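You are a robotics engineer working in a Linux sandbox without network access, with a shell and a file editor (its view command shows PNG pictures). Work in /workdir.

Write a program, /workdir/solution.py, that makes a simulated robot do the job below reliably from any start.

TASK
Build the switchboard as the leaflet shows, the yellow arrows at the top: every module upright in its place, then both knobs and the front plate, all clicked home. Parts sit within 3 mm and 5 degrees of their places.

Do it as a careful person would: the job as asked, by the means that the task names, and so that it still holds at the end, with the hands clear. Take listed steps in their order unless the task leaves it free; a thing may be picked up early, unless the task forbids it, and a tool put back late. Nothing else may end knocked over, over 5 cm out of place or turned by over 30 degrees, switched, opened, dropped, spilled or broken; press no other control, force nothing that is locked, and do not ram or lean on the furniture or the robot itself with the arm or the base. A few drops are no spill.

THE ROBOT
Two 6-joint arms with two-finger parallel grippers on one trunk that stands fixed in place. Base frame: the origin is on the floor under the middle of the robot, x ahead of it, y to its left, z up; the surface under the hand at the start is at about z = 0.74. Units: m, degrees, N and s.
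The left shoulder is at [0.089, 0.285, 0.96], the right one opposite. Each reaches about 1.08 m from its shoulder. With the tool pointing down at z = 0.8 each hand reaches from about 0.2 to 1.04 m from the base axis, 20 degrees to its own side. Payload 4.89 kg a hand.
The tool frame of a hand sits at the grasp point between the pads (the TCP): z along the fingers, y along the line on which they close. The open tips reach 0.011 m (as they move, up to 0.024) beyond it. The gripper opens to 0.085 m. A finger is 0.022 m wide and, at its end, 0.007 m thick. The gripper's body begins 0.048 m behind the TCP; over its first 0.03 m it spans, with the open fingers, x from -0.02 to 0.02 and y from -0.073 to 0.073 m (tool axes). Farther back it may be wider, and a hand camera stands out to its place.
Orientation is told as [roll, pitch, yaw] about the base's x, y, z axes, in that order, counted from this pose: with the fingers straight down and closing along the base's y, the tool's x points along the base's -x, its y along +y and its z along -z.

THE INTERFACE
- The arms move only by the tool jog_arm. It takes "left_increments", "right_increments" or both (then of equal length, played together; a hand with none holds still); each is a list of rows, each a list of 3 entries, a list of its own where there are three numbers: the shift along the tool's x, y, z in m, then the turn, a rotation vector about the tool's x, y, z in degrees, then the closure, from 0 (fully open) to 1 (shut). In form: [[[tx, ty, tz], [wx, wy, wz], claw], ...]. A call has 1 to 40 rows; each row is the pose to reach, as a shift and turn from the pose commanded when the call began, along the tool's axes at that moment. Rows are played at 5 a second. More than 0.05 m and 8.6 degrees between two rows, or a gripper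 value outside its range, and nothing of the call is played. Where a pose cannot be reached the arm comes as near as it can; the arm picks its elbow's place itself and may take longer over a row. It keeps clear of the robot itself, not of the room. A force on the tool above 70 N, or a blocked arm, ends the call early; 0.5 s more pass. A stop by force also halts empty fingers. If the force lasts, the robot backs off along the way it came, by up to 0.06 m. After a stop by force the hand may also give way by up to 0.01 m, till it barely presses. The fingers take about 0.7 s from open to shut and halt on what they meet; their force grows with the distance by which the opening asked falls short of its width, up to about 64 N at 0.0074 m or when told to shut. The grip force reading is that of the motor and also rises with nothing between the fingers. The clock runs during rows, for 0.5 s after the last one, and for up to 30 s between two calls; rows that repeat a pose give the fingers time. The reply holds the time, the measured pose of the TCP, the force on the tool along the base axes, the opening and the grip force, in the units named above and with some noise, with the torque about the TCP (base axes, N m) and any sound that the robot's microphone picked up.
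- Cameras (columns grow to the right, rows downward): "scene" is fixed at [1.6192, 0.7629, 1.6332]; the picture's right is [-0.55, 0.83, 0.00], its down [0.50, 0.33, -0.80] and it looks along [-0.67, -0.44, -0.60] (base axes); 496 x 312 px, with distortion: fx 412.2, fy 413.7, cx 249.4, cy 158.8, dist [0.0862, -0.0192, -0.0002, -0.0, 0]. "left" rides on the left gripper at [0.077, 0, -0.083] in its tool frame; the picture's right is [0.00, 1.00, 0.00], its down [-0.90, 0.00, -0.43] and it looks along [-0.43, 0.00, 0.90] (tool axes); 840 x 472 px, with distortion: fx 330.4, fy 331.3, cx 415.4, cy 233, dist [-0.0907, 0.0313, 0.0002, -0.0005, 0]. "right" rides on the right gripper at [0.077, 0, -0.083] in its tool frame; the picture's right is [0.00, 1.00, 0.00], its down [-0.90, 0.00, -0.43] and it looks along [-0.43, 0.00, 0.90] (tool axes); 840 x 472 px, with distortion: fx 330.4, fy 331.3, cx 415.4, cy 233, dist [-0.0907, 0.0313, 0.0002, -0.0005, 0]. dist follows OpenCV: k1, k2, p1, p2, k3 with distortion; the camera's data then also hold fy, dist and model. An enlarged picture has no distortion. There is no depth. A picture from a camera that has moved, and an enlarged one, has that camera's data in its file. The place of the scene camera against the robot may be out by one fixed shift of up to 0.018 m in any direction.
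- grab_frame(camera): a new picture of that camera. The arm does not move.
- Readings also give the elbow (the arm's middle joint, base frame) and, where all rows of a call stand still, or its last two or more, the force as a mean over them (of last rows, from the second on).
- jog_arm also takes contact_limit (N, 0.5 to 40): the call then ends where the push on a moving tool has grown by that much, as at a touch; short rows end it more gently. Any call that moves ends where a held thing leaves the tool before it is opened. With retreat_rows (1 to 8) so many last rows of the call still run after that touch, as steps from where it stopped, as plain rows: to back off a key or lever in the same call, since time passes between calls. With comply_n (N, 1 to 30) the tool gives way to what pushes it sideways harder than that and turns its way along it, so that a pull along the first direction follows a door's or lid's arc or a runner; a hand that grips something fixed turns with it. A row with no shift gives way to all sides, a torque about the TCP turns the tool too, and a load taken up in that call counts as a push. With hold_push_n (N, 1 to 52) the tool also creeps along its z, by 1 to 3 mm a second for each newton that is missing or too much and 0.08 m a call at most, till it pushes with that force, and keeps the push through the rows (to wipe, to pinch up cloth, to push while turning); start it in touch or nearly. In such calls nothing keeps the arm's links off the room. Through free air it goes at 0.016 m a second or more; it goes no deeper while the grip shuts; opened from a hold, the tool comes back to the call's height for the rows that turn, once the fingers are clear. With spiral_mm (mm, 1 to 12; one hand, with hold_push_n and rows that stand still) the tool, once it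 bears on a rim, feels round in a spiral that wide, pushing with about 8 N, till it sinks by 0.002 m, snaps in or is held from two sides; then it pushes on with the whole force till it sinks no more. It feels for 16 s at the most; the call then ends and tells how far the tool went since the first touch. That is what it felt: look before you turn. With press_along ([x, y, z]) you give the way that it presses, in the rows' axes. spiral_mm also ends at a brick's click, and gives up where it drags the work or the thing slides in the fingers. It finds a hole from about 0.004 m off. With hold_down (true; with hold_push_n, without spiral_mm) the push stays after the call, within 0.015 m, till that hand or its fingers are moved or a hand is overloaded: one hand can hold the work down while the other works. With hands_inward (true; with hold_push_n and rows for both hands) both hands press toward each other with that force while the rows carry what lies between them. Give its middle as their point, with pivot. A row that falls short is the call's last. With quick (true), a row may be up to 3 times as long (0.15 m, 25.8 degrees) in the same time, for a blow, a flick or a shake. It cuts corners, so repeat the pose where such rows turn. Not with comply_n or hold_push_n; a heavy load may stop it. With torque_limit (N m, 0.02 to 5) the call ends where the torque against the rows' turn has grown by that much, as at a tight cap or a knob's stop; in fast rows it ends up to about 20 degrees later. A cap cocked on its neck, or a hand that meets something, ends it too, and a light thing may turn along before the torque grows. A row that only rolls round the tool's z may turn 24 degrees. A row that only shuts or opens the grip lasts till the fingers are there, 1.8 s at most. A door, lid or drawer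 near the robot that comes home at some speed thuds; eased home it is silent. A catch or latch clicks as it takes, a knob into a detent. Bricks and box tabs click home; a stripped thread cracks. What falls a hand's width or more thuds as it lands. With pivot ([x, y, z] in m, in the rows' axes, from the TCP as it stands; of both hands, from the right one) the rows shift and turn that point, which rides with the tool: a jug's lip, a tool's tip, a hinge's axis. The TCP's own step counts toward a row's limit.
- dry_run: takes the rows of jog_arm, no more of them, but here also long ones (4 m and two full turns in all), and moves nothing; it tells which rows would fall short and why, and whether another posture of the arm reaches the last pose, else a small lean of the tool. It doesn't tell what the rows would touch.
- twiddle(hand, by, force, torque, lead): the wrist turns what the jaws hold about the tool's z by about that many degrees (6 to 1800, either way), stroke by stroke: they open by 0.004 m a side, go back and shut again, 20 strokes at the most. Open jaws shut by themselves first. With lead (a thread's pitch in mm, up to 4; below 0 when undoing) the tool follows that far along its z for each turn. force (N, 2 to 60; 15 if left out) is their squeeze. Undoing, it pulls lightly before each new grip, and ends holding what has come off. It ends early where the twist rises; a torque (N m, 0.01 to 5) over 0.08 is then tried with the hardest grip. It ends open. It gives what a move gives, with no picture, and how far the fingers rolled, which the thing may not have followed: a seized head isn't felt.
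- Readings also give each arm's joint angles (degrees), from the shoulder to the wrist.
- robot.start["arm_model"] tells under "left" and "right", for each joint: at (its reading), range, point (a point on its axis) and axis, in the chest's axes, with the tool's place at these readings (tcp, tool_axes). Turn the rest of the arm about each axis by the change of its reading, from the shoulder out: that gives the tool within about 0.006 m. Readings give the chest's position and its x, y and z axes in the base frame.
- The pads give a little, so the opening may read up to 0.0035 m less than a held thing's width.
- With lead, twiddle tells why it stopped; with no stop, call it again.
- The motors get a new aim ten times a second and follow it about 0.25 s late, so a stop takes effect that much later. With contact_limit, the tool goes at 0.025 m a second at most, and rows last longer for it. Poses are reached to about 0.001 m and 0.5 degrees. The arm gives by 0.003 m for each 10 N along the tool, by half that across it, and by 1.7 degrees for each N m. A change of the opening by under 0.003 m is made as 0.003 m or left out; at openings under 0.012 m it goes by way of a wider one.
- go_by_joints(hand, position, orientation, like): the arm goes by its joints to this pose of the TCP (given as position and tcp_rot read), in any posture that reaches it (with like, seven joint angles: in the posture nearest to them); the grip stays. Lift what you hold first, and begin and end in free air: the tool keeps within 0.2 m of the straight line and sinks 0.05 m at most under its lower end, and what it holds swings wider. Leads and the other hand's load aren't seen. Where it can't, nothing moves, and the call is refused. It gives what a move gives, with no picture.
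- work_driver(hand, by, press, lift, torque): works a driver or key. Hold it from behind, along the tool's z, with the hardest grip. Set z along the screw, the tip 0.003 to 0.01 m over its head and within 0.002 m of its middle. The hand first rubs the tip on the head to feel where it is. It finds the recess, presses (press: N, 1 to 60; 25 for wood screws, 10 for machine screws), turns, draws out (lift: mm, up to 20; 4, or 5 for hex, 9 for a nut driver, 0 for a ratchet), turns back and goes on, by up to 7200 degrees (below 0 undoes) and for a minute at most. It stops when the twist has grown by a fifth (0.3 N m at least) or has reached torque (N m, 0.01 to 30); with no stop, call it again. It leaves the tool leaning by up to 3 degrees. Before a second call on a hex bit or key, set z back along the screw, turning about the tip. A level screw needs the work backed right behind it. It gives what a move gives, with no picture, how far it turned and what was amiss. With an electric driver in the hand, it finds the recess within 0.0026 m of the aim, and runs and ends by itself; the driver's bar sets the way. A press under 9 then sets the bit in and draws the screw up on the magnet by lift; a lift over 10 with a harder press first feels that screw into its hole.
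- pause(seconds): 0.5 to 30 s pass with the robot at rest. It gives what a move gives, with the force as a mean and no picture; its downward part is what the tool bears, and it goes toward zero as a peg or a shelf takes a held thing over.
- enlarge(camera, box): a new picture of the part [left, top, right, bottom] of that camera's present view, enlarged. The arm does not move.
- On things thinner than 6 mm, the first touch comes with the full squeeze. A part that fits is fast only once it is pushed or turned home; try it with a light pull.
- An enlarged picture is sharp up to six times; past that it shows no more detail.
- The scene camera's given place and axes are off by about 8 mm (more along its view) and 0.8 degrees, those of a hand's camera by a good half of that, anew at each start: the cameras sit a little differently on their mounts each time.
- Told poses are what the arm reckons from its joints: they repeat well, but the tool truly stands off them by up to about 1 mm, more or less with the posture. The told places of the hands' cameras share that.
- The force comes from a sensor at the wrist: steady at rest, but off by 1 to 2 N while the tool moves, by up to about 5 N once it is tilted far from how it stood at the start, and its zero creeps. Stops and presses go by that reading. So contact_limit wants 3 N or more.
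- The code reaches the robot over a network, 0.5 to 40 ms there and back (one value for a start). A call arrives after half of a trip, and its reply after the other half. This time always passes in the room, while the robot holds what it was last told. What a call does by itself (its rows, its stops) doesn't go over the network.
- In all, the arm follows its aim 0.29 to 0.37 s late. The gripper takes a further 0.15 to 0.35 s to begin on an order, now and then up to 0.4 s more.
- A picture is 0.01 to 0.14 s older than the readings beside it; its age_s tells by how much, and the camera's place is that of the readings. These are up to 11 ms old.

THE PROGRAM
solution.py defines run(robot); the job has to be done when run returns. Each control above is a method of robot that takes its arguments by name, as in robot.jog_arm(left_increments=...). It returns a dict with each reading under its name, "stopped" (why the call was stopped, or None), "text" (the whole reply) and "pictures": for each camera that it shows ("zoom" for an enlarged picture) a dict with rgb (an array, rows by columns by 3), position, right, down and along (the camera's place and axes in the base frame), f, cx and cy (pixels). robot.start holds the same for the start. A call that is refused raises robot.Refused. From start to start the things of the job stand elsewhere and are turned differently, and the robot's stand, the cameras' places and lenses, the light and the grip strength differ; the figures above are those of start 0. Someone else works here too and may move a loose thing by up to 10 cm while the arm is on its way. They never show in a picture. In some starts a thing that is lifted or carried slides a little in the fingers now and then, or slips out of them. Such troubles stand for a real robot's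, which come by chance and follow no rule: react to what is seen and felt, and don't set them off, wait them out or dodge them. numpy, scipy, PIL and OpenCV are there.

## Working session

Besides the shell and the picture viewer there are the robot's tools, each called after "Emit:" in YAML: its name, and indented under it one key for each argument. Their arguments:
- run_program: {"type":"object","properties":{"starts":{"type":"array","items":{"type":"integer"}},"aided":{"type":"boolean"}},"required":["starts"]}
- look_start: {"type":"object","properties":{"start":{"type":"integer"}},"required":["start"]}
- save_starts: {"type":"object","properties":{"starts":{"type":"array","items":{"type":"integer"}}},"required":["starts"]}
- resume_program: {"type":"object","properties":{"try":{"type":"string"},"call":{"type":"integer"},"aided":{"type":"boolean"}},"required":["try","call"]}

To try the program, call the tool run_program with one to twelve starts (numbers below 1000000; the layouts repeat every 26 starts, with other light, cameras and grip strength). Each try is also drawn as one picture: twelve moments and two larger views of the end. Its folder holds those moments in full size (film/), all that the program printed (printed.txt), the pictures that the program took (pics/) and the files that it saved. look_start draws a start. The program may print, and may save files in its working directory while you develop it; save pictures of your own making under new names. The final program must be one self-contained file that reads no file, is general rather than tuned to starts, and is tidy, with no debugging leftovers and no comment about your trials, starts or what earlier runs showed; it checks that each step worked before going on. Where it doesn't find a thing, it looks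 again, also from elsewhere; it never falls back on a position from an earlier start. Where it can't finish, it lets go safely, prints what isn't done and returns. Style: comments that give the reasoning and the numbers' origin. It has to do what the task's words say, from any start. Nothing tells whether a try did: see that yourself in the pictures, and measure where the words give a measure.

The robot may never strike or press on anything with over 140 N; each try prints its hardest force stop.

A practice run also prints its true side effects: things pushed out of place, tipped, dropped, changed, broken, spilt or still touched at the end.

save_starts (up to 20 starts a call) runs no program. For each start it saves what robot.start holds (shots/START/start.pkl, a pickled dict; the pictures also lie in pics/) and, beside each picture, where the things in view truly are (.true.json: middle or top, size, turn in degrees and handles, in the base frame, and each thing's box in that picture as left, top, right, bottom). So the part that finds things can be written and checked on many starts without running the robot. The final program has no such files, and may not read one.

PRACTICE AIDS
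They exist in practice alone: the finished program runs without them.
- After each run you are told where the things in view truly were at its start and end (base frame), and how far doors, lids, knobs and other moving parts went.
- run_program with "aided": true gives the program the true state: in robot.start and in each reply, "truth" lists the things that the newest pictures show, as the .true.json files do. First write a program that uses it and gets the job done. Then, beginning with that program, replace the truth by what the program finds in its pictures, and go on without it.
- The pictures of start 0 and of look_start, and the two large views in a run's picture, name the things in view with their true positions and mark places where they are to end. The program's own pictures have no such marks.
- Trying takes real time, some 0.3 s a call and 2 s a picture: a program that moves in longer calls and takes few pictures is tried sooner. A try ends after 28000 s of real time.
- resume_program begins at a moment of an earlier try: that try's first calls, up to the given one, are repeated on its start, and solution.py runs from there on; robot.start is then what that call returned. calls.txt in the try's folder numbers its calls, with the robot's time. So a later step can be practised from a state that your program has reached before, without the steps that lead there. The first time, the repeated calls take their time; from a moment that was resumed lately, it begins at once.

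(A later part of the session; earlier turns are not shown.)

View /workdir/view/scene_0.png

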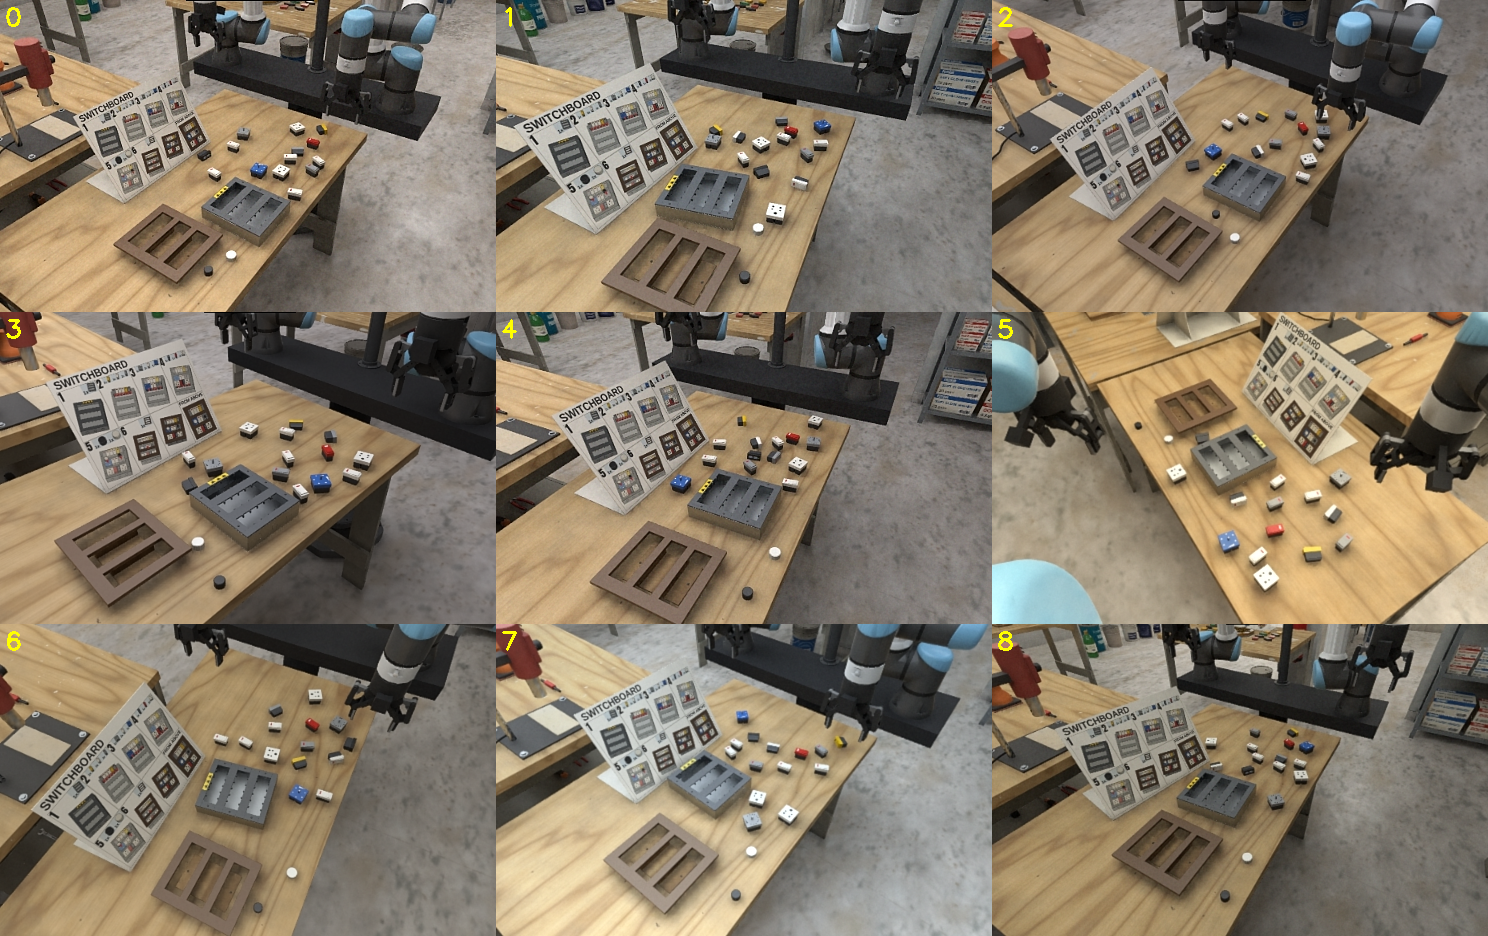

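View /workdir/view/scene_9.png

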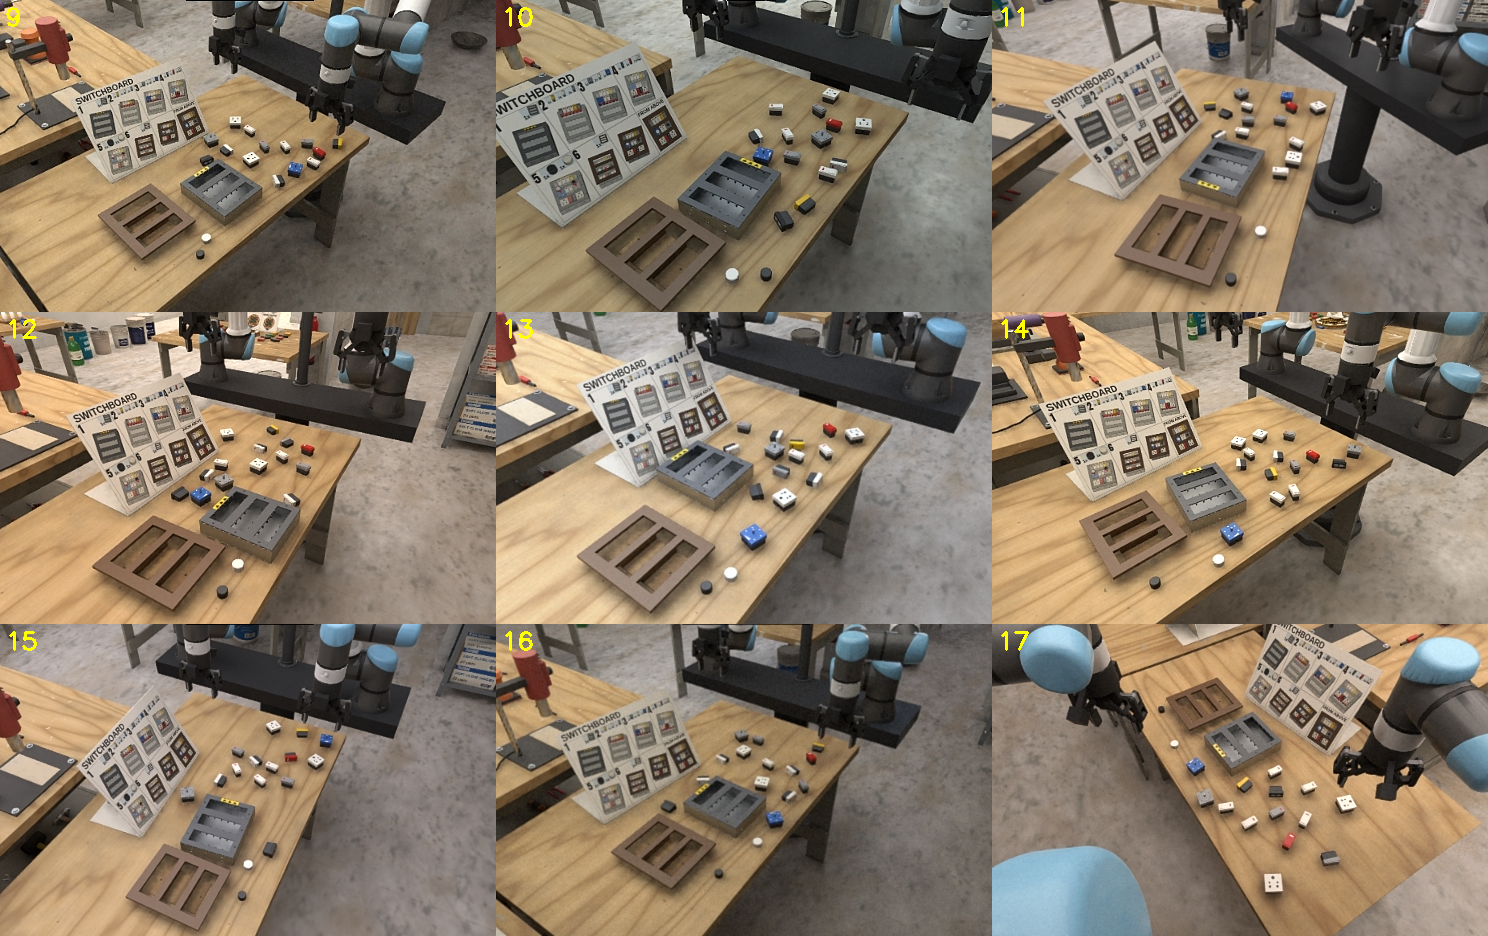

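View /workdir/view/scene_18.png

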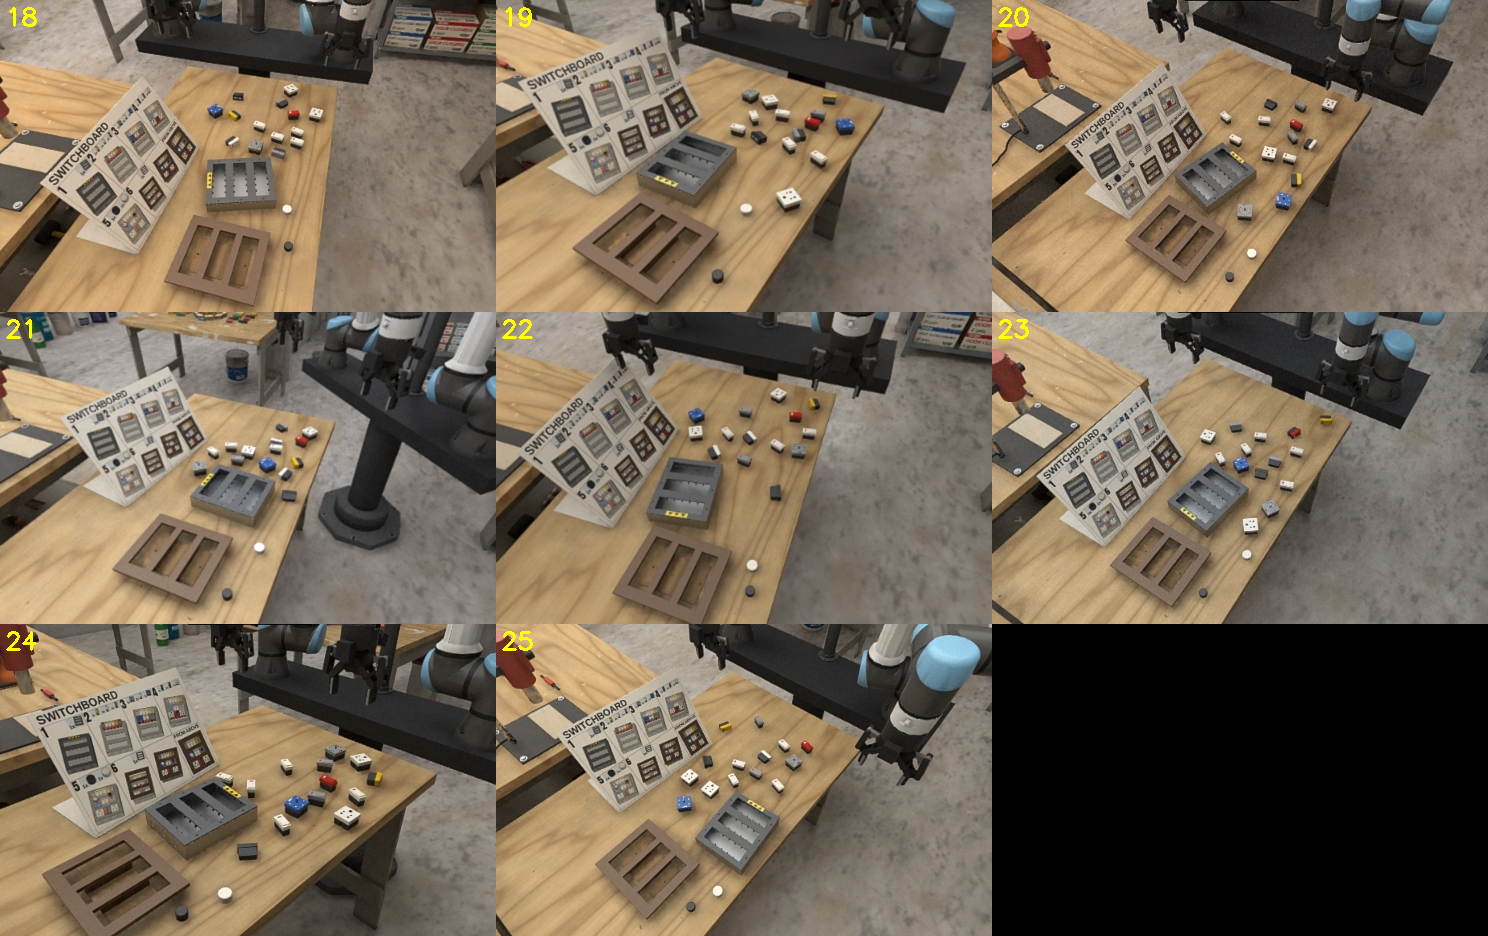

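View /workdir/view/right_0.png

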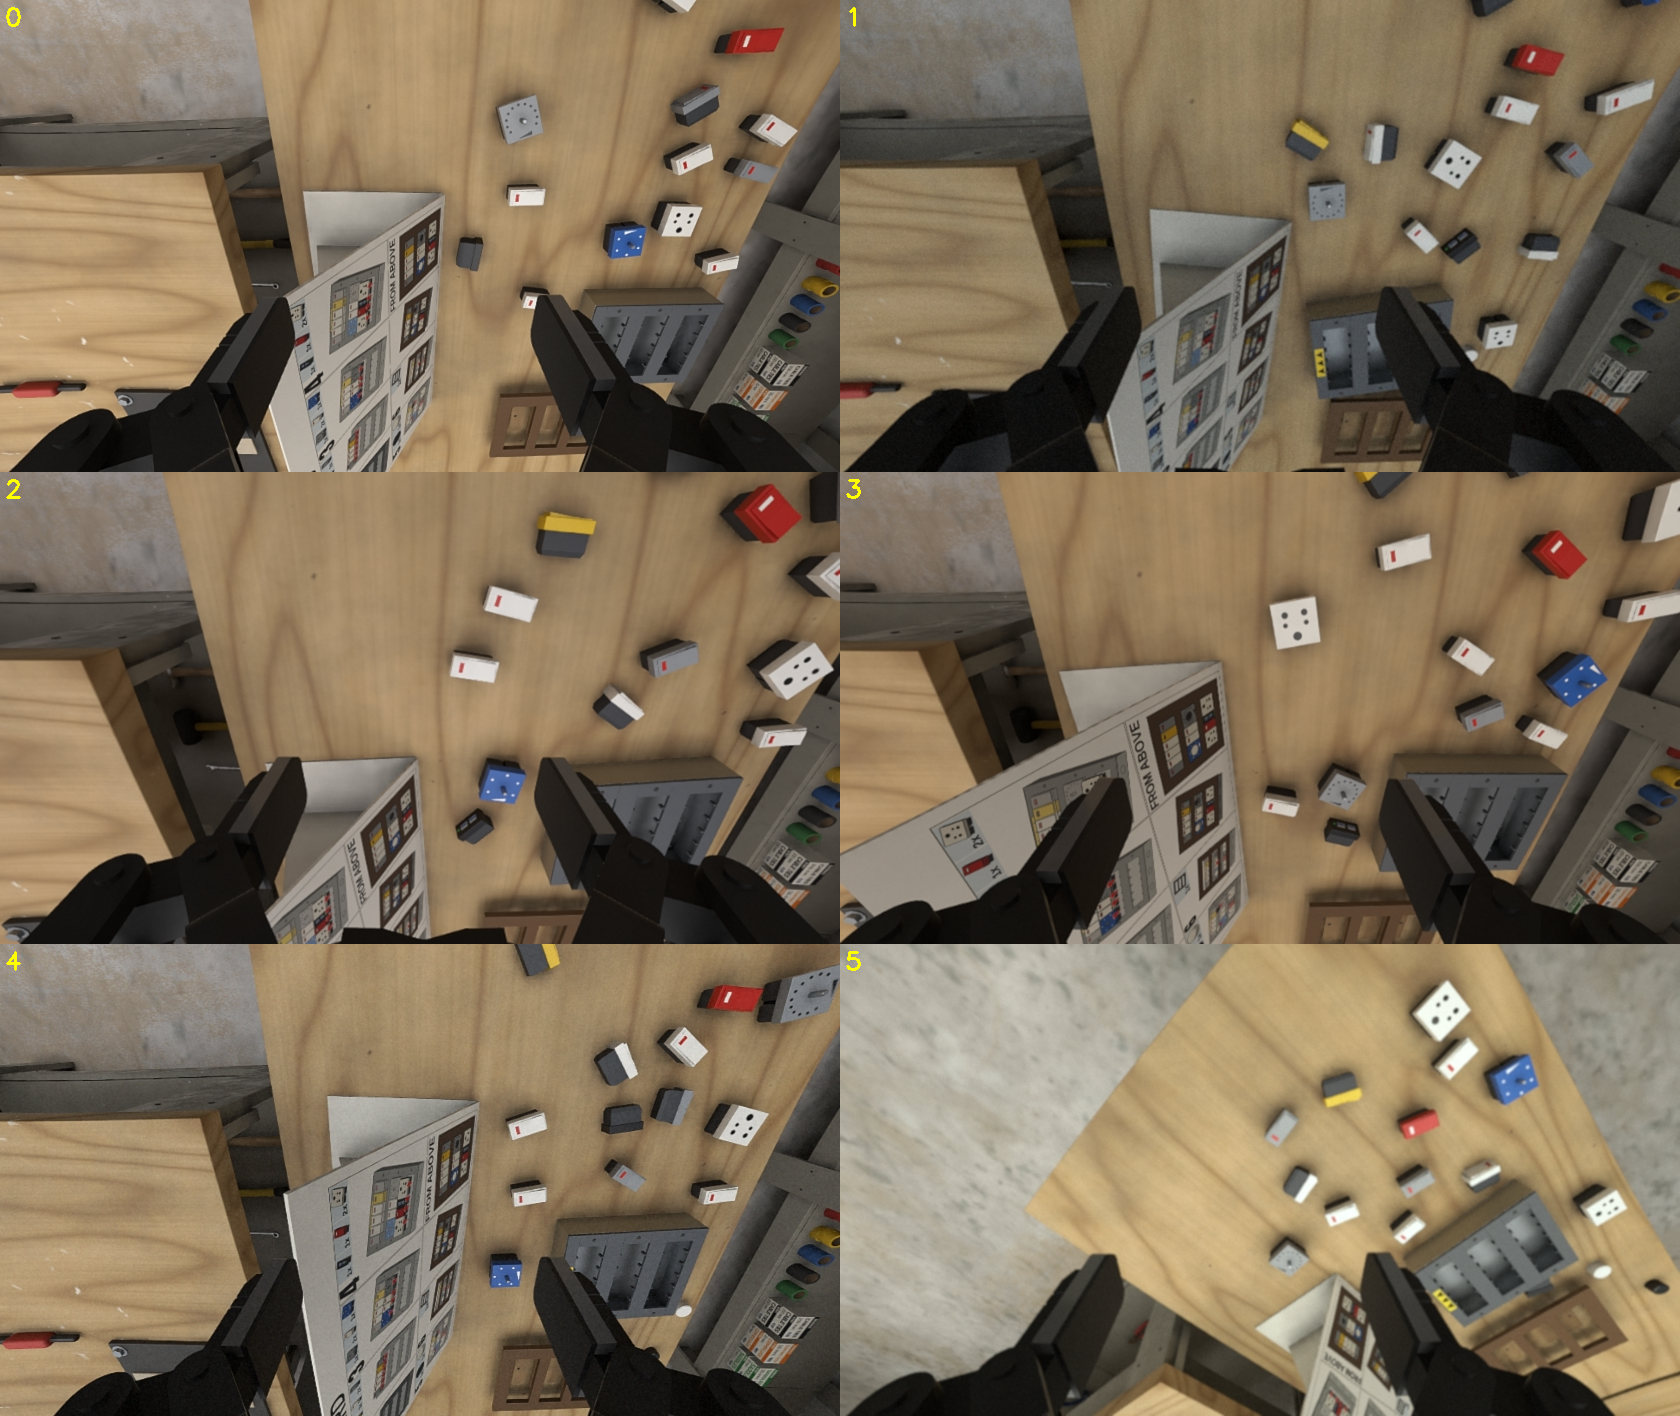

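```bash
cd /workdir; cat > solution.py <<'EOF'
import numpy as np, pickle
def run(robot):
    s=robot.start
    print(s.get('truth'))
    r=robot.enlarge(camera='scene',box=[40,20,230,190])
    print(r['text'])
    print({k:(v if k!='rgb' else v.shape) for k,v in r['pictures']['zoom'].items()})
    for b in ([50,30,135,110],[120,25,205,105],[70,100,155,180],[140,80,225,160]):
        r=robot.enlarge(camera='scene',box=b)
    r=robot.enlarge(camera='right',box=[540,70,680,210])
    print(r['text'])
    print({k:(v if k!='rgb' else v.shape) for k,v in r['pictures']['zoom'].items()})
    r=robot.jog_arm(left_increments=[[[0,0,-0.01],[0,0,0],0]])
    print(r)
    print([m for m in dir(robot) if not m.startswith('_')])
EOF
```

```text
(no output)
```

Emit:
run_program:
  starts: [3]
  aided: true

```text
start 3: the program ran to its end; ended at 2 s after 7 calls; force stops 0; side effects: none; picture: runs/004_start3/film.png
truly, at the start (base frame, m): switchboard box middle [0.805, 0.212, 0.763], turned 179.0 degrees; two-way switch middle [0.649, 0.194, 0.758], turned -153.0 degrees; light switch middle [0.675, 0.284, 0.758], turned 160.0 degrees; light switch middle [0.479, 0.069, 0.758], turned -164.0 degrees; light switch middle [0.78, -0.038, 0.758], turned 167.0 degrees; bell push middle [0.407, 0.047, 0.751], turned 41.0 degrees; two-way switch middle [0.386, 0.169, 0.751], turned -44.0 degrees; fan regulator middle [0.605, 0.294, 0.762], turned -129.0 degrees; light switch middle [0.579, 0.16, 0.758], turned 152.0 degrees; light switch middle [0.524, 0.334, 0.758], turned -168.0 degrees; light dimmer middle [0.756, 0.039, 0.762], turned 65.0 degrees; five-pin insert middle [0.438, 0.315, 0.756], turned -73.0 degrees; power switch middle [0.477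, 0.222, 0.758], turned 147.0 degrees; phone charger insert middle [0.849, 0.052, 0.75], turned -18.0 degrees; five-pin insert middle [0.546, -0.032, 0.756], turned -79.0 degrees; white fan knob middle [0.959, 0.225, 0.748], turned -82.0 degrees
truly, at the end (base frame, m): switchboard box middle [0.805, 0.212, 0.763], turned 179.0 degrees; two-way switch middle [0.649, 0.194, 0.758], turned -153.0 degrees; light switch middle [0.675, 0.284, 0.758], turned 160.0 degrees; light switch middle [0.479, 0.069, 0.758], turned -164.0 degrees; light switch middle [0.78, -0.038, 0.758], turned 167.0 degrees; bell push middle [0.407, 0.047, 0.751], turned 41.0 degrees; two-way switch middle [0.386, 0.169, 0.751], turned -44.0 degrees; fan regulator middle [0.605, 0.294, 0.762], turned -129.0 degrees; light switch middle [0.579, 0.16, 0.758], turned 152.0 degrees; light switch middle [0.524, 0.334, 0.758], turned -168.0 degrees; light dimmer middle [0.756, 0.039, 0.762], turned 65.0 degrees; five-pin insert middle [0.438, 0.315, 0.756], turned -73.0 degrees; power switch middle [0.477, 0.222, 0.758], turned 147.0 degrees; phone charger insert middle [0.849, 0.052, 0.75], turned -18.0 degrees; five-pin insert middle [0.546, -0.032, 0.756], turned -79.0 degrees; white fan knob middle [0.959, 0.225, 0.748], turned -82.0 degrees
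50.0, -190.0], 'chest position': [0.0, 0.0, 0.9599], 'chest axes': [[1.0, 0.0, 0.0], [0.0, 1.0, 0.0], [0.0, 0.0, 1.0]], 'truth': [{'name': 'switchboard box', 'centre': [0.805, 0.212, 0.763], 'size': [0.172, 0.208, 0.046], 'yaw': 179.0, 'tilt': 0, 'foot_top_z': [0.74, 0.786]}, {'name': 'two-way switch', 'centre': [0.649, 0.194, 0.758], 'size': [0.022, 0.045, 0.035], 'yaw': -153.0, 'tilt': 0, 'foot_top_z': [0.74, 0.775]}, {'name': 'light switch', 'centre': [0.675, 0.284, 0.758], 'size': [0.022, 0.045, 0.035], 'yaw': 160.0, 'tilt': 0, 'foot_top_z': [0.74, 0.775]}, {'name': 'light switch', 'centre': [0.479, 0.069, 0.758], 'size': [0.022, 0.045, 0.035], 'yaw': -164.0, 'tilt': 0, 'foot_top_z': [0.74, 0.775]}, {'name': 'light switch', 'centre': [0.78, -0.038, 0.758], 'size': [0.022, 0.045, 0.035], 'yaw': 167.0, 'tilt': 0, 'foot_top_z': [0.74, 0.775]}, {'name': 'bell push', 'centre': [0.407, 0.047, 0.751], 'size': [0.022, 0.045, 0.035], 'yaw': 41.0, 'tilt': 84, 'foot_top_z': [0.738, 0.763]}, {'name': 'two-way switch', 'centre': [0.386, 0.169, 0.751], 'size': [0.022, 0.045, 0.035], 'yaw': -44.0, 'tilt': 84, 'foot_top_z': [0.738, 0.763]}, {'name': 'fan regulator', 'centre': [0.605, 0.294, 0.762], 'size': [0.044, 0.045, 0.044], 'yaw': -129.0, 'tilt': 0, 'foot_top_z': [0.74, 0.784]}, {'name': 'light switch', 'centre': [0.579, 0.16, 0.758], 'size': [0.022, 0.045, 0.035], 'yaw': 152.0, 'tilt': 0, 'foot_top_z': [0.74, 0.775]}, {'name': 'light switch', 'centre': [0.524, 0.334, 0.758], 'size': [0.022, 0.045, 0.035], 'yaw': -168.0, 'tilt': 0, 'foot_top_z': [0.74, 0.775]}, {'name': 'light dimmer', 'centre': [0.756, 0.039, 0.762], 'size': [0.044, 0.045, 0.044], 'yaw': 65.0, 'tilt': 0, 'foot_top_z': [0.74, 0.784]}, {'name': 'five-pin insert', 'centre': [0.438, 0.315, 0.756], 'size': [0.044,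 0.045, 0.032], 'yaw': -73.0, 'tilt': 0, 'foot_top_z': [0.74, 0.772]}, {'name': 'power switch', 'centre': [0.477, 0.222, 0.758], 'size': [0.022, 0.045, 0.035], 'yaw': 147.0, 'tilt': 0, 'foot_top_z': [0.74, 0.775]}, {'name': 'phone charger insert', 'centre': [0.849, 0.052, 0.75], 'size': [0.022, 0.045, 0.032], 'yaw': -18.0, 'tilt': 84, 'foot_top_z': [0.738, 0.763]}, {'name': 'five-pin insert', 'centre': [0.546, -0.032, 0.756], 'size': [0.044, 0.045, 0.032], 'yaw': -79.0, 'tilt': 0, 'foot_top_z': [0.74, 0.772]}, {'name': 'white fan knob', 'centre': [0.959, 0.225, 0.748], 'size': [0.028, 0.028, 0.016], 'yaw': -82.0, 'tilt': 0, 'foot_top_z': [0.74, 0.756]}], 'pictures': {}}
['Refused', 'start']
```

```bash
cd /workdir; ls -R runs/004_start3; cat runs/004_start3/calls.txt; tail -n +2 runs/004_start3/printed.txt | cut -c1-1500
```

```text
runs/004_start3:
calls.txt
film
film.png
pics
printed.txt
solution.py

runs/004_start3/film:
00_0s.png
01_0s.png
02_0s.png
03_0s.png
04_0s.png
05_0s.png
06_2s.png
07_2s.png
08_2s.png
09_2s.png
10_2s.png
11_2s.png

runs/004_start3/pics:
000_left.json
000_left.png
000_right.json
000_right.png
000_scene.json
000_scene.png
001_zoom.json
001_zoom.png
002_zoom.json
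002_zoom.png
003_zoom.json
003_zoom.png
004_zoom.json
004_zoom.png
005_zoom.json
005_zoom.png
006_zoom.json
006_zoom.png
1 0.0 s enlarge
2 0.1 s enlarge
3 0.1 s enlarge
4 0.1 s enlarge
5 0.1 s enlarge
6 0.1 s enlarge
7 1.5 s jog_arm
1.86 times; it has an f, cx and cy of its own
{'position': array([1.3047, 0.726 , 1.4026]), 'right': array([-0.7109,  0.7033,  0.    ]), 'down': array([ 0.4165,  0.421 , -0.8058]), 'along': array([-0.5667, -0.5728, -0.5922]), 'f': 735.0, 'cx': 455.8, 'cy': 253.9, 'age_s': 0.105, 'rgb': (312, 496, 3)}
3.17 times; it has an f, cx and cy of its own
{'position': array([ 0.4789, -0.0708,  1.1088]), 'right': array([-1.6e-03,  1.0e+00,  7.0e-04]), 'down': array([0.9026, 0.0012, 0.4305]), 'along': array([ 0.4305,  0.0014, -0.9026]), 'f': 1046.7, 'cx': -226.6, 'cy': 548.2, 'age_s': 0.096, 'rgb': (475, 840, 3)}
{'stopped': None, 'text': "time_s: 1.5\nleft_position: [0.588, 0.4767, 1.069]\nleft_tcp_rot: [0.0, 0.0, 0.0]\nleft_contact_force: [0.1, 0.4, -0.3]\nleft_wrist_torque: [-0.05, 0.0, -0.01]\nleft_finger_gap: 0.0852\nleft_grip_force: 0.0\nleft_joint angles: [-20.7, 3.9, 0.0, 96.9, 100.8, 90.0, -20.7]\nleft_elbow: [0.089, 0.4238, 1.3838]\nright_position: [0.556, -0.0705, 1.025]\nright_tcp_rot: [0.0, 0.0, 0.0]\nright_contact_force: [-0.4, 0.0, 0.1]\nright_wrist_torque: [0.01, -0.06, 0.0]\nright_finger_gap: 0.0852\nright_grip_force: 0.1\nright_joint angles: [22.4, 15.5, 0.0, 89.7, 105.2, 90.0, 22.4]\nright_elbow: [0.162, -0.3699, 1.3701]\nleft joints allow a turn about the tool's z of: [150.0, -190.0]\nchest position: [0.0, 0.0, 0.9599]\nchest axes: [[1.0, 0.0, 0.0], [0.0, 1.0, 0.0], [0.0, 0.0, 1.0]]", 'time_s': 1.5, 'left_position': [0.588, 0.4767, 1.069], 'left_tcp_rot': [0.0, 0.0, 0.0], 'left_contact_force': [0.1, 0.4, -0.3], 'left_wrist_torque': [-0.05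, 0.0, -0.01], 'left_finger_gap': 0.0852, 'left_grip_force': 0.0, 'left_joint angles': [-20.7, 3.9, 0.0, 96.9, 100.8, 90.0, -20.7], 'left_elbow': [0.089, 0.4238, 1.3838], 'right_position': [0.556, -0.0705, 1.025], 'right_tcp_rot': [0.0, 0.0, 0.0], 'right_contact_force': [-0.4, 0.0, 0.1], 'right_wrist_torque': [0.01, -0.06, 0.0], 'right_finger_gap': 0.0852, 'right_grip_force': 0.1, 'right_joint angles': [22.4, 15.5, 0.0, 89.7, 105.2, 90.0, 22.4], 'right_elbow': [0.162, -0.3699, 1.3701], "left joints allow a turn about the tool's z o
['Refused', 'start']
```

View /workdir/runs/004_start3/film.png

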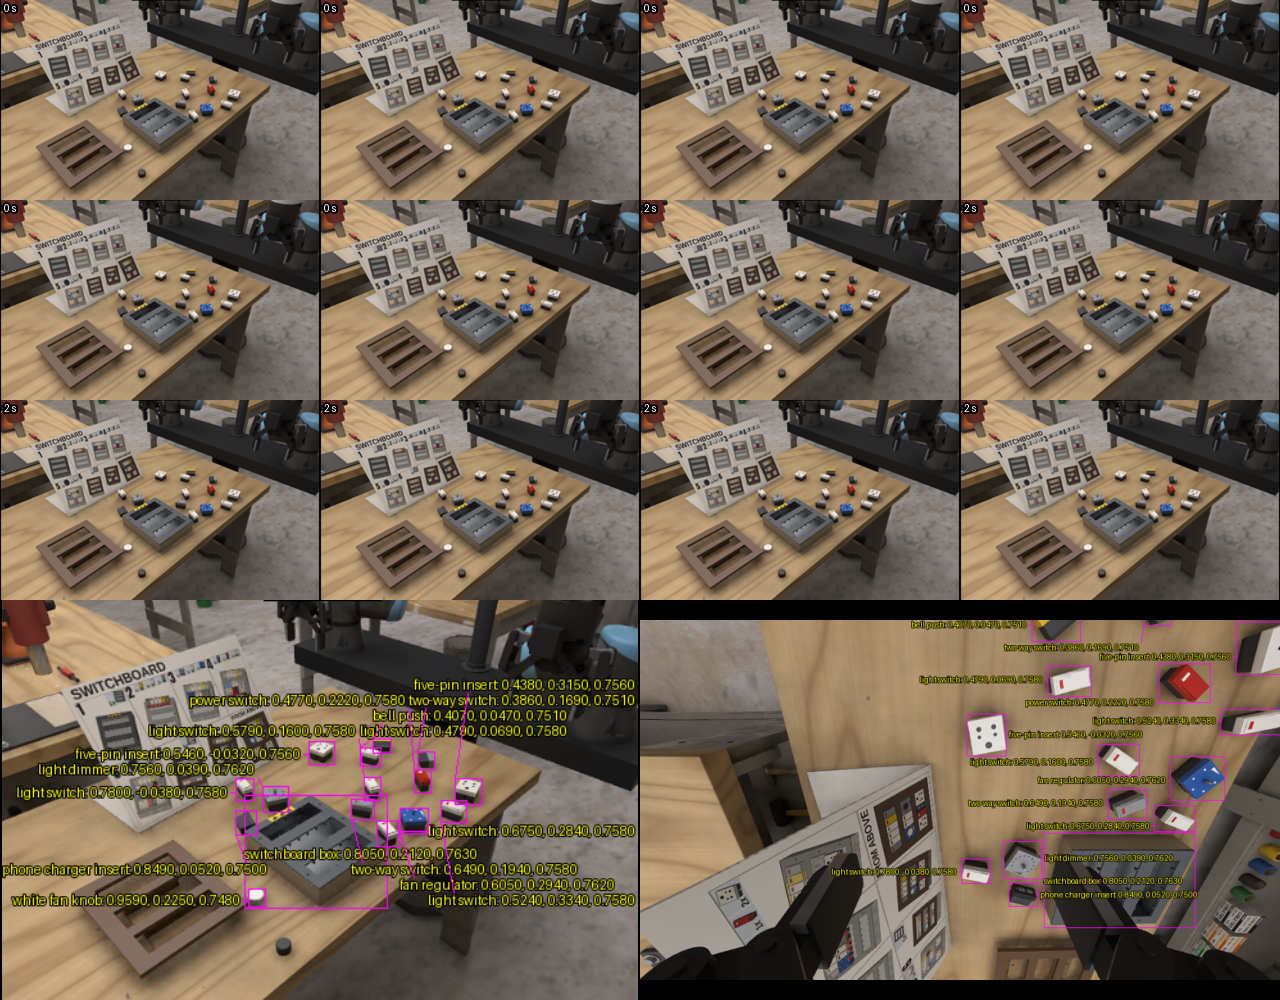

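```bash
cd /workdir; cat > tools/lib0.py <<'EOF'
import numpy as np, pickle, cv2
from scipy.spatial.transform import Rotation as Rot
R0=np.diag([-1.,1,-1])
def rot_of(rpy): return Rot.from_euler('xyz',rpy,degrees=True).as_matrix()@R0
def rpy_of(R): return Rot.from_matrix(R@R0.T).as_euler('xyz',degrees=True)
def Rz(a): return Rot.from_euler('z',a,degrees=True).as_matrix()
def Rx(a): return Rot.from_euler('x',a,degrees=True).as_matrix()
def Ry(a): return Rot.from_euler('y',a,degrees=True).as_matrix()
def down(yaw,pitch=0,roll=0): return Rz(yaw)@Ry(pitch)@Rx(roll)@R0
class Hand:
    def __init__(s,robot,name):
        s.robot=robot; s.name=name; s.claw=0.
        s.take(robot.start); s.p=s.mp.copy(); s.R=s.mR.copy()
    def take(s,r):
        s.r=r
        s.mp=np.array(r[s.name+'_position']); s.mR=rot_of(r[s.name+'_tcp_rot'])
        s.F=np.array(r[s.name+'_contact_force']); s.gap=r[s.name+'_finger_gap']
    def rows(s,poses,**kw):
        rows=[]
        for p,R,c in poses:
            rows.append([list(map(float,s.R.T@(p-s.p))),list(map(float,Rot.from_matrix(s.R.T@R).as_rotvec(degrees=True))),float(c)])
        r=s.robot.jog_arm(**{s.name+'_increments':rows},**kw)
        s.take(r)
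        s.p,s.R,s.claw=np.array(poses[-1][0],float),poses[-1][1],poses[-1][2]
        if r['stopped']:
            print('STOP',r['stopped']); s.p,s.R=s.mp.copy(),s.mR.copy()
        return r
    def go(s,p=None,R=None,claw=None,step=0.04,astep=8,hold=1,**kw):
        p=s.p if p is None else np.array(p,float); R=s.R if R is None else R; claw=s.claw if claw is None else claw
        rv=Rot.from_matrix(s.R.T@R).as_rotvec()
        n=max(1,int(np.ceil(max(np.linalg.norm(p-s.p)/step,np.degrees(np.linalg.norm(rv))/astep))))
        poses=[(s.p+(p-s.p)*k/n,s.R@Rot.from_rotvec(rv*k/n).as_matrix(),claw) for k in range(1,n+1)]
        poses+= [poses[-1]]*hold
        while poses:
            r=s.rows(poses[:40],**kw); poses=poses[40:]
            if r['stopped']: break
        return r
    def pic(s,box=None):
        if box is None: return s.robot.grab_frame(camera=s.name)['pictures'][s.name]
        return s.robot.enlarge(camera=s.name,box=box)['pictures']['zoom']
    def show(s,tag=''):
        r=s.r;n=s.name
        print(tag,r['time_s'],s.mp,r[n+'_tcp_rot'],'F',s.F,'T',r[n+'_wrist_torque'],'gap',s.gap,r[n+'_grip_force'],'err',np.round((s.mp-s.p)*1000,1),r[n+'_joint angles'],r['stopped'],[l for l in r['text'].split('\n') if not l.startswith(('left','right','chest','time'))])
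EOF
cat > tools/e1.py <<'EOF'
def run(robot):
    L=Hand(robot,'left'); Rr=Hand(robot,'right')
    Rr.go([0.35,-0.35,1.15]); Rr.show()
    L.go([0.75,0.25,1.05],down(-90)); L.show()
    L.go([0.85,0.08,0.93],down(-90,-25)); L.show()
    L.pic()
    L.pic([140,0,420,160]); L.pic([420,0,700,160]); L.pic([140,140,420,300]); L.pic([420,140,700,300])
    L.go([0.805,0.25,1.0],down(0)); L.show()
    L.go([0.86,0.212,0.92],down(0)); L.show()
    L.pic(); L.pic([265,20,565,260])
EOF
cat tools/lib0.py tools/e1.py > solution.py
```

```text
(no output)
```

Emit:
run_program:
  starts: [3]

```text
start 3: the program ran to its end; ended at 13 s after 12 calls; force stops 0; side effects: none; picture: runs/005_start3/film.png
truly, at the start (base frame, m): switchboard box middle [0.805, 0.212, 0.763], turned 179.0 degrees; two-way switch middle [0.649, 0.194, 0.758], turned -153.0 degrees; light switch middle [0.675, 0.284, 0.758], turned 160.0 degrees; light switch middle [0.479, 0.069, 0.758], turned -164.0 degrees; light switch middle [0.78, -0.038, 0.758], turned 167.0 degrees; bell push middle [0.407, 0.047, 0.751], turned 41.0 degrees; two-way switch middle [0.386, 0.169, 0.751], turned -44.0 degrees; fan regulator middle [0.605, 0.294, 0.762], turned -129.0 degrees; light switch middle [0.579, 0.16, 0.758], turned 152.0 degrees; light switch middle [0.524, 0.334, 0.758], turned -168.0 degrees; light dimmer middle [0.756, 0.039, 0.762], turned 65.0 degrees; five-pin insert middle [0.438, 0.315, 0.756], turned -73.0 degrees; power switch middle [0.477, 0.222, 0.758], turned 147.0 degrees; phone charger insert middle [0.849, 0.052, 0.75], turned -18.0 degrees; five-pin insert middle [0.546, -0.032, 0.756], turned -79.0 degrees; white fan knob middle [0.959, 0.225,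 0.748], turned -82.0 degrees
truly, at the end (base frame, m): switchboard box middle [0.805, 0.212, 0.763], turned 179.0 degrees; two-way switch middle [0.649, 0.194, 0.758], turned -153.0 degrees; light switch middle [0.675, 0.284, 0.758], turned 160.0 degrees; light switch middle [0.479, 0.069, 0.758], turned -164.0 degrees; light switch middle [0.78, -0.038, 0.758], turned 167.0 degrees; bell push middle [0.407, 0.047, 0.751], turned 41.0 degrees; two-way switch middle [0.386, 0.169, 0.751], turned -44.0 degrees; fan regulator middle [0.605, 0.294, 0.762], turned -129.0 degrees; light switch middle [0.579, 0.16, 0.758], turned 152.0 degrees; light switch middle [0.524, 0.334, 0.758], turned -168.0 degrees; light dimmer middle [0.756, 0.039, 0.762], turned 65.0 degrees; five-pin insert middle [0.438, 0.315, 0.756], turned -73.0 degrees; power switch middle [0.477, 0.222, 0.758], turned 147.0 degrees; phone charger insert middle [0.849, 0.052, 0.75], turned -18.0 degrees; five-pin insert middle [0.546, -0.032, 0.756], turned -79.0 degrees; white fan knob middle [0.959, 0.225, 0.748], turned -82.0 degrees
 2.9 [ 0.3491 -0.3494  1.1498] [0.1, -0.1, 0.0] F [ 0.   0.5 -0.4] T [-0.08, 0.01, 0.0] gap 0.0852 0.1 err [-0.9  0.6 -0.2] [-13.1, -31.2, 0.0, 111.2, 80.0, 89.9, -13.1] None []
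 6.1 [0.7505 0.2497 1.0498] [0.3, 0.0, -90.1] F [-0.1  0.2  0.4] T [-0.02, -0.02, -0.01] gap 0.0852 0.0 err [ 0.5 -0.3 -0.2] [3.0, 29.2, 0.0, 66.6, 96.1, 90.0, -87.1] None []
 8.1 [0.8499 0.0803 0.9302] [-0.2, -24.9, -90.1] F [-0.6 -0.1 -0.1] T [0.0, -0.06, 0.06] gap 0.0852 0.1 err [-0.1  0.3  0.2] [7.4, 51.3, 0.0, 50.7, 105.1, 65.3, -82.1] None []
 11.4 [0.8051 0.2498 0.9998] [-0.1, 0.0, 0.1] F [ 0.1 -0.3 -0.2] T [0.04, 0.01, 0.0] gap 0.0852 0.1 err [ 0.1 -0.2 -0.2] [2.7, 38.3, 0.0, 59.2, 97.6, 89.9, 2.8] None []
 12.8 [0.86   0.2119 0.9197] [0.0, 0.0, 0.0] F [-0.2  0.4  0. ] T [-0.05, -0.02, -0.01] gap 0.0852 0.1 err [ 0.  -0.1 -0.3] [5.2, 50.8, 0.0, 49.0, 99.8, 90.0, 5.2] None []
```

```bash
cd /workdir; ls runs/005_start3/pics; python3 -c "
import cv2,numpy as np
d='runs/005_start3/pics/'
import glob
z=sorted(glob.glob(d+'*zoom.png'))
ims=[cv2.imread(f) for f in z]
print([i.shape for i in ims])
cv2.imwrite('view/a.png',np.vstack([np.hstack(ims[:2]),np.hstack(ims[2:4])]))
"
```

```text
000_left.json
000_left.png
000_right.json
000_right.png
000_scene.json
000_scene.png
005_left.json
005_left.png
006_zoom.json
006_zoom.png
007_zoom.json
007_zoom.png
008_zoom.json
008_zoom.png
009_zoom.json
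009_zoom.png
013_left.json
013_left.png
014_zoom.json
014_zoom.png
[(475, 840, 3), (475, 840, 3), (475, 840, 3), (475, 840, 3), (475, 840, 3)]
```

View /workdir/view/a.png

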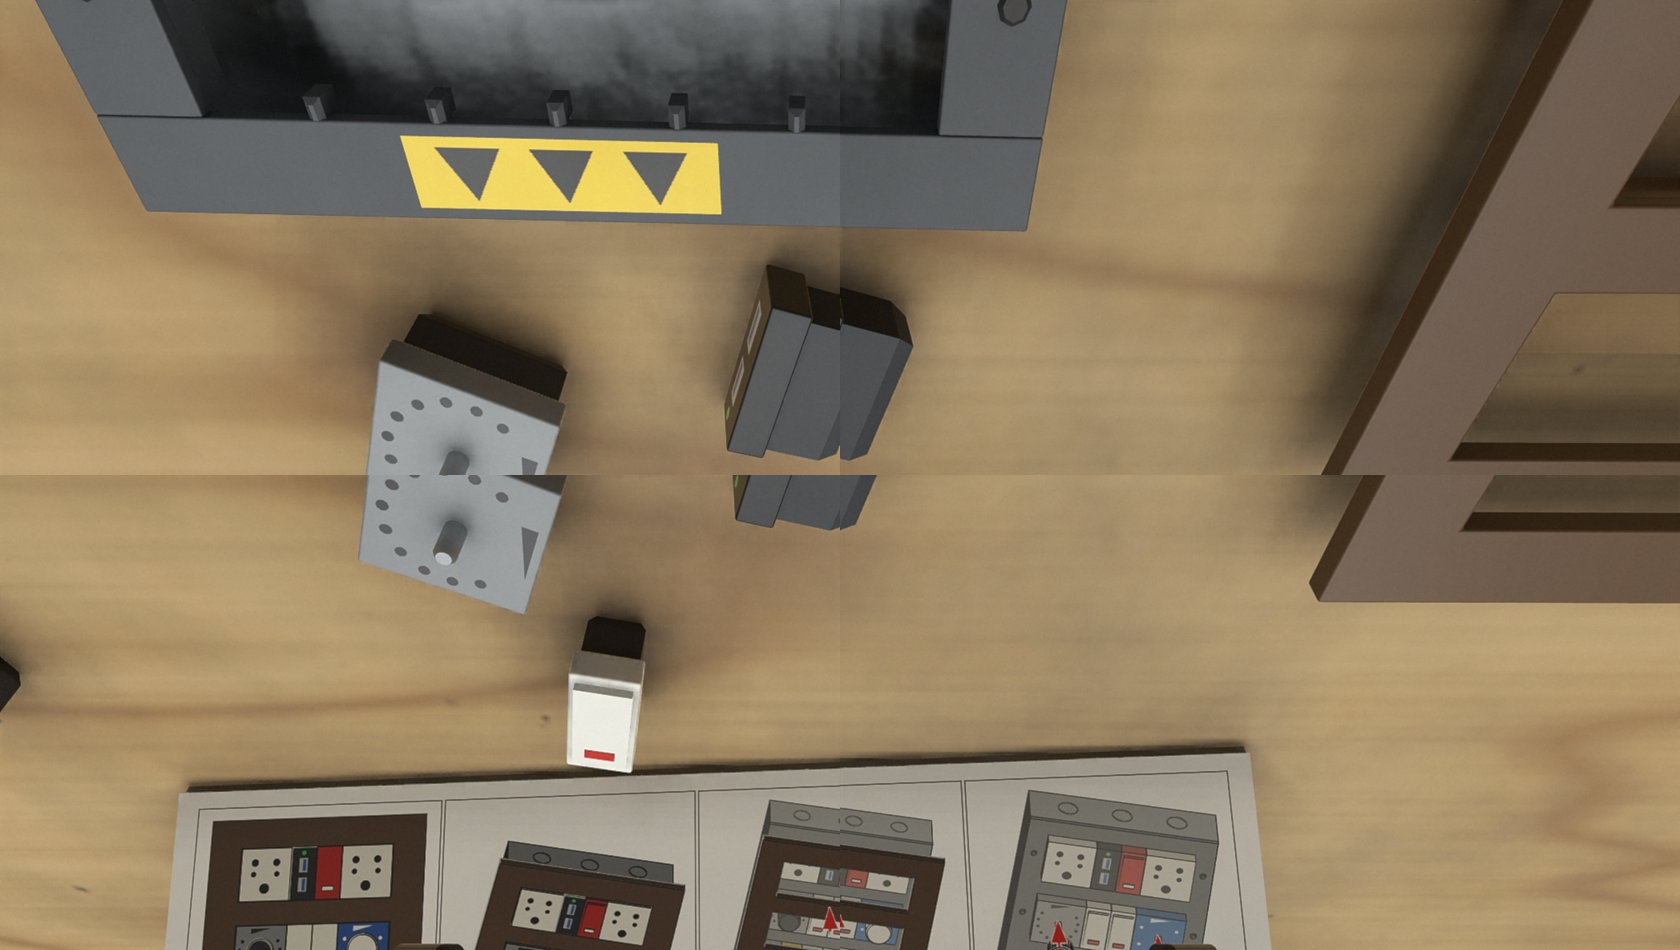

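```bash
cd /workdir; cat > tools/e1.py <<'EOF'
def run(robot):
    L=Hand(robot,'left'); Rr=Hand(robot,'right')
    Rr.go([0.35,-0.35,1.15]); Rr.show()
    L.go([0.75,0.25,1.05],down(-90)); L.show()
    L.go([0.84,0.06,1.0],down(-90,-58)); L.show()
    L.pic()
    L.pic([180,0,420,136]); L.pic([420,0,660,136]); L.pic([180,130,420,266]); L.pic([420,130,660,266])
    L.go([0.805,0.25,1.0],down(0)); L.show()
    L.go([0.86,0.212,0.92],down(0)); L.show()
    L.pic(); L.pic([265,20,565,260])
    L.go([0.95,0.1,0.92],down(0,-20)); L.show()
    L.pic(); L.pic([265,20,565,260])
    L.go([0.95,0.1,0.85],down(0,-50)); L.show()
    L.pic(); L.pic([265,20,565,260])
EOF
cat tools/lib0.py tools/e1.py > solution.py
```

```text
(no output)
```

Emit:
run_program:
  starts: [3]

```text
start 3: the program ran to its end; ended at 17 s after 18 calls; force stops 0; side effects: none; picture: runs/006_start3/film.png
truly, at the start (base frame, m): switchboard box middle [0.805, 0.212, 0.763], turned 179.0 degrees; two-way switch middle [0.649, 0.194, 0.758], turned -153.0 degrees; light switch middle [0.675, 0.284, 0.758], turned 160.0 degrees; light switch middle [0.479, 0.069, 0.758], turned -164.0 degrees; light switch middle [0.78, -0.038, 0.758], turned 167.0 degrees; bell push middle [0.407, 0.047, 0.751], turned 41.0 degrees; two-way switch middle [0.386, 0.169, 0.751], turned -44.0 degrees; fan regulator middle [0.605, 0.294, 0.762], turned -129.0 degrees; light switch middle [0.579, 0.16, 0.758], turned 152.0 degrees; light switch middle [0.524, 0.334, 0.758], turned -168.0 degrees; light dimmer middle [0.756, 0.039, 0.762], turned 65.0 degrees; five-pin insert middle [0.438, 0.315, 0.756], turned -73.0 degrees; power switch middle [0.477, 0.222, 0.758], turned 147.0 degrees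; phone charger insert middle [0.849, 0.052, 0.75], turned -18.0 degrees; five-pin insert middle [0.546, -0.032, 0.756], turned -79.0 degrees; white fan knob middle [0.959, 0.225, 0.748], turned -82.0 degrees
truly, at the end (base frame, m): switchboard box middle [0.805, 0.212, 0.763], turned 179.0 degrees; two-way switch middle [0.649, 0.194, 0.758], turned -153.0 degrees; light switch middle [0.675, 0.284, 0.758], turned 160.0 degrees; light switch middle [0.479, 0.069, 0.758], turned -164.0 degrees; bell push middle [0.407, 0.047, 0.751], turned 41.0 degrees; two-way switch middle [0.386, 0.169, 0.751], turned -44.0 degrees; fan regulator middle [0.605, 0.294, 0.762], turned -129.0 degrees; light switch middle [0.579, 0.16, 0.758], turned 152.0 degrees; light switch middle [0.524, 0.334, 0.758], turned -168.0 degrees; light dimmer middle [0.756, 0.039, 0.762], turned 65.0 degrees; five-pin insert middle [0.438, 0.315, 0.756], turned -73.0 degrees; power switch middle [0.477, 0.222, 0.758], turned 147.0 degrees; phone charger insert middle [0.849, 0.052, 0.75], turned -18.0 degrees; five-pin insert middle [0.546, -0.032, 0.756], turned -79.0 degrees; white fan knob middle [0.959, 0.225, 0.748], turned -82.0 degrees; black dimmer knob middle [0.994, 0.337, 0.748], turned -47.0 degrees
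 2.9 [ 0.3493 -0.3494  1.1493] [0.1, -0.1, 0.0] F [-0.1  0.4 -0.1] T [-0.06, -0.01, 0.0] gap 0.0852 0.1 err [-0.7  0.6 -0.7] [-13.1, -31.2, 0.0, 111.3, 80.1, 89.9, -13.1] None []
 6.1 [0.7504 0.25   1.0501] [0.1, 0.1, -90.0] F [-0.1 -0.1 -0.2] T [0.01, -0.02, -0.01] gap 0.0852 0.0 err [0.4 0.  0.1] [3.0, 29.3, 0.0, 66.4, 95.7, 90.1, -87.0] None []
 8.5 [0.8403 0.0603 0.9997] [0.0, -58.0, -90.1] F [ 0.  -0.6 -0.4] T [0.0, 0.02, 0.02] gap 0.0852 0.1 err [ 0.3  0.3 -0.3] [1.5, 47.4, 0.0, 61.1, 110.6, 32.0, -87.4] None []
 12.0 [0.8049 0.2502 0.9997] [0.2, -0.1, 0.0] F [ 0.1 -0.5  0.1] T [0.09, 0.02, 0.0] gap 0.0852 0.0 err [-0.1  0.2 -0.3] [2.8, 38.3, 0.0, 59.4, 97.8, 90.2, 2.8] None []
 13.4 [0.8602 0.2124 0.92  ] [0.2, -0.2, -0.1] F [0.2 0.6 0.5] T [-0.09, 0.02, 0.02] gap 0.0852 0.1 err [0.2 0.4 0. ] [5.3, 50.8, 0.0, 49.1, 100.0, 90.2, 5.2] None []
 15.1 [0.95   0.0994 0.9197] [0.2, -20.0, 0.0] F [ 0.1  0.1 -0.7] T [-0.01, -0.05, -0.02] gap 0.0852 0.0 err [ 0.  -0.6 -0.3] [12.8, 61.9, 0.0, 34.9, 116.3, 94.6, 12.1] None []
 16.7 [0.9499 0.0999 0.85  ] [-0.1, -50.2, 0.0] F [ 1.3 -1.5 -0.5] T [0.13, 0.03, 0.14] gap 0.0852 0.1 err [-0.1 -0.1  0. ] [14.4, 62.5, 0.0, 62.9, 174.7, 101.0, 9.4] None []
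```

```bash
cd /workdir; d=$(ls -d runs/* | tail -1); echo $d; ls $d/pics; python3 -c "
import cv2,numpy as np
d='$d/pics/'
import glob
z=sorted(glob.glob(d+'*zoom.png'))
ims=[cv2.imread(f) for f in z]
print([i.shape for i in ims])
cv2.imwrite('view/a.png',np.vstack([np.hstack(ims[:2]),np.hstack(ims[2:4])])[::-1,::-1])
l=[cv2.imread(f)[:472] for f in sorted(glob.glob(d+'*left.png'))]
cv2.imwrite('view/b.png',np.vstack([np.hstack([l[2+i],ims[4+i][:472]]) for i in range(3)]))
"
```

```text
runs/006_start3
000_left.json
000_left.png
000_right.json
000_right.png
000_scene.json
000_scene.png
005_left.json
005_left.png
006_zoom.json
006_zoom.png
007_zoom.json
007_zoom.png
008_zoom.json
008_zoom.png
009_zoom.json
009_zoom.png
013_left.json
013_left.png
014_zoom.json
014_zoom.png
016_left.json
016_left.png
017_zoom.json
017_zoom.png
019_left.json
019_left.png
020_zoom.json
020_zoom.png
[(475, 840, 3), (475, 840, 3), (475, 840, 3), (475, 840, 3), (475, 840, 3), (475, 840, 3), (475, 840, 3)]
```

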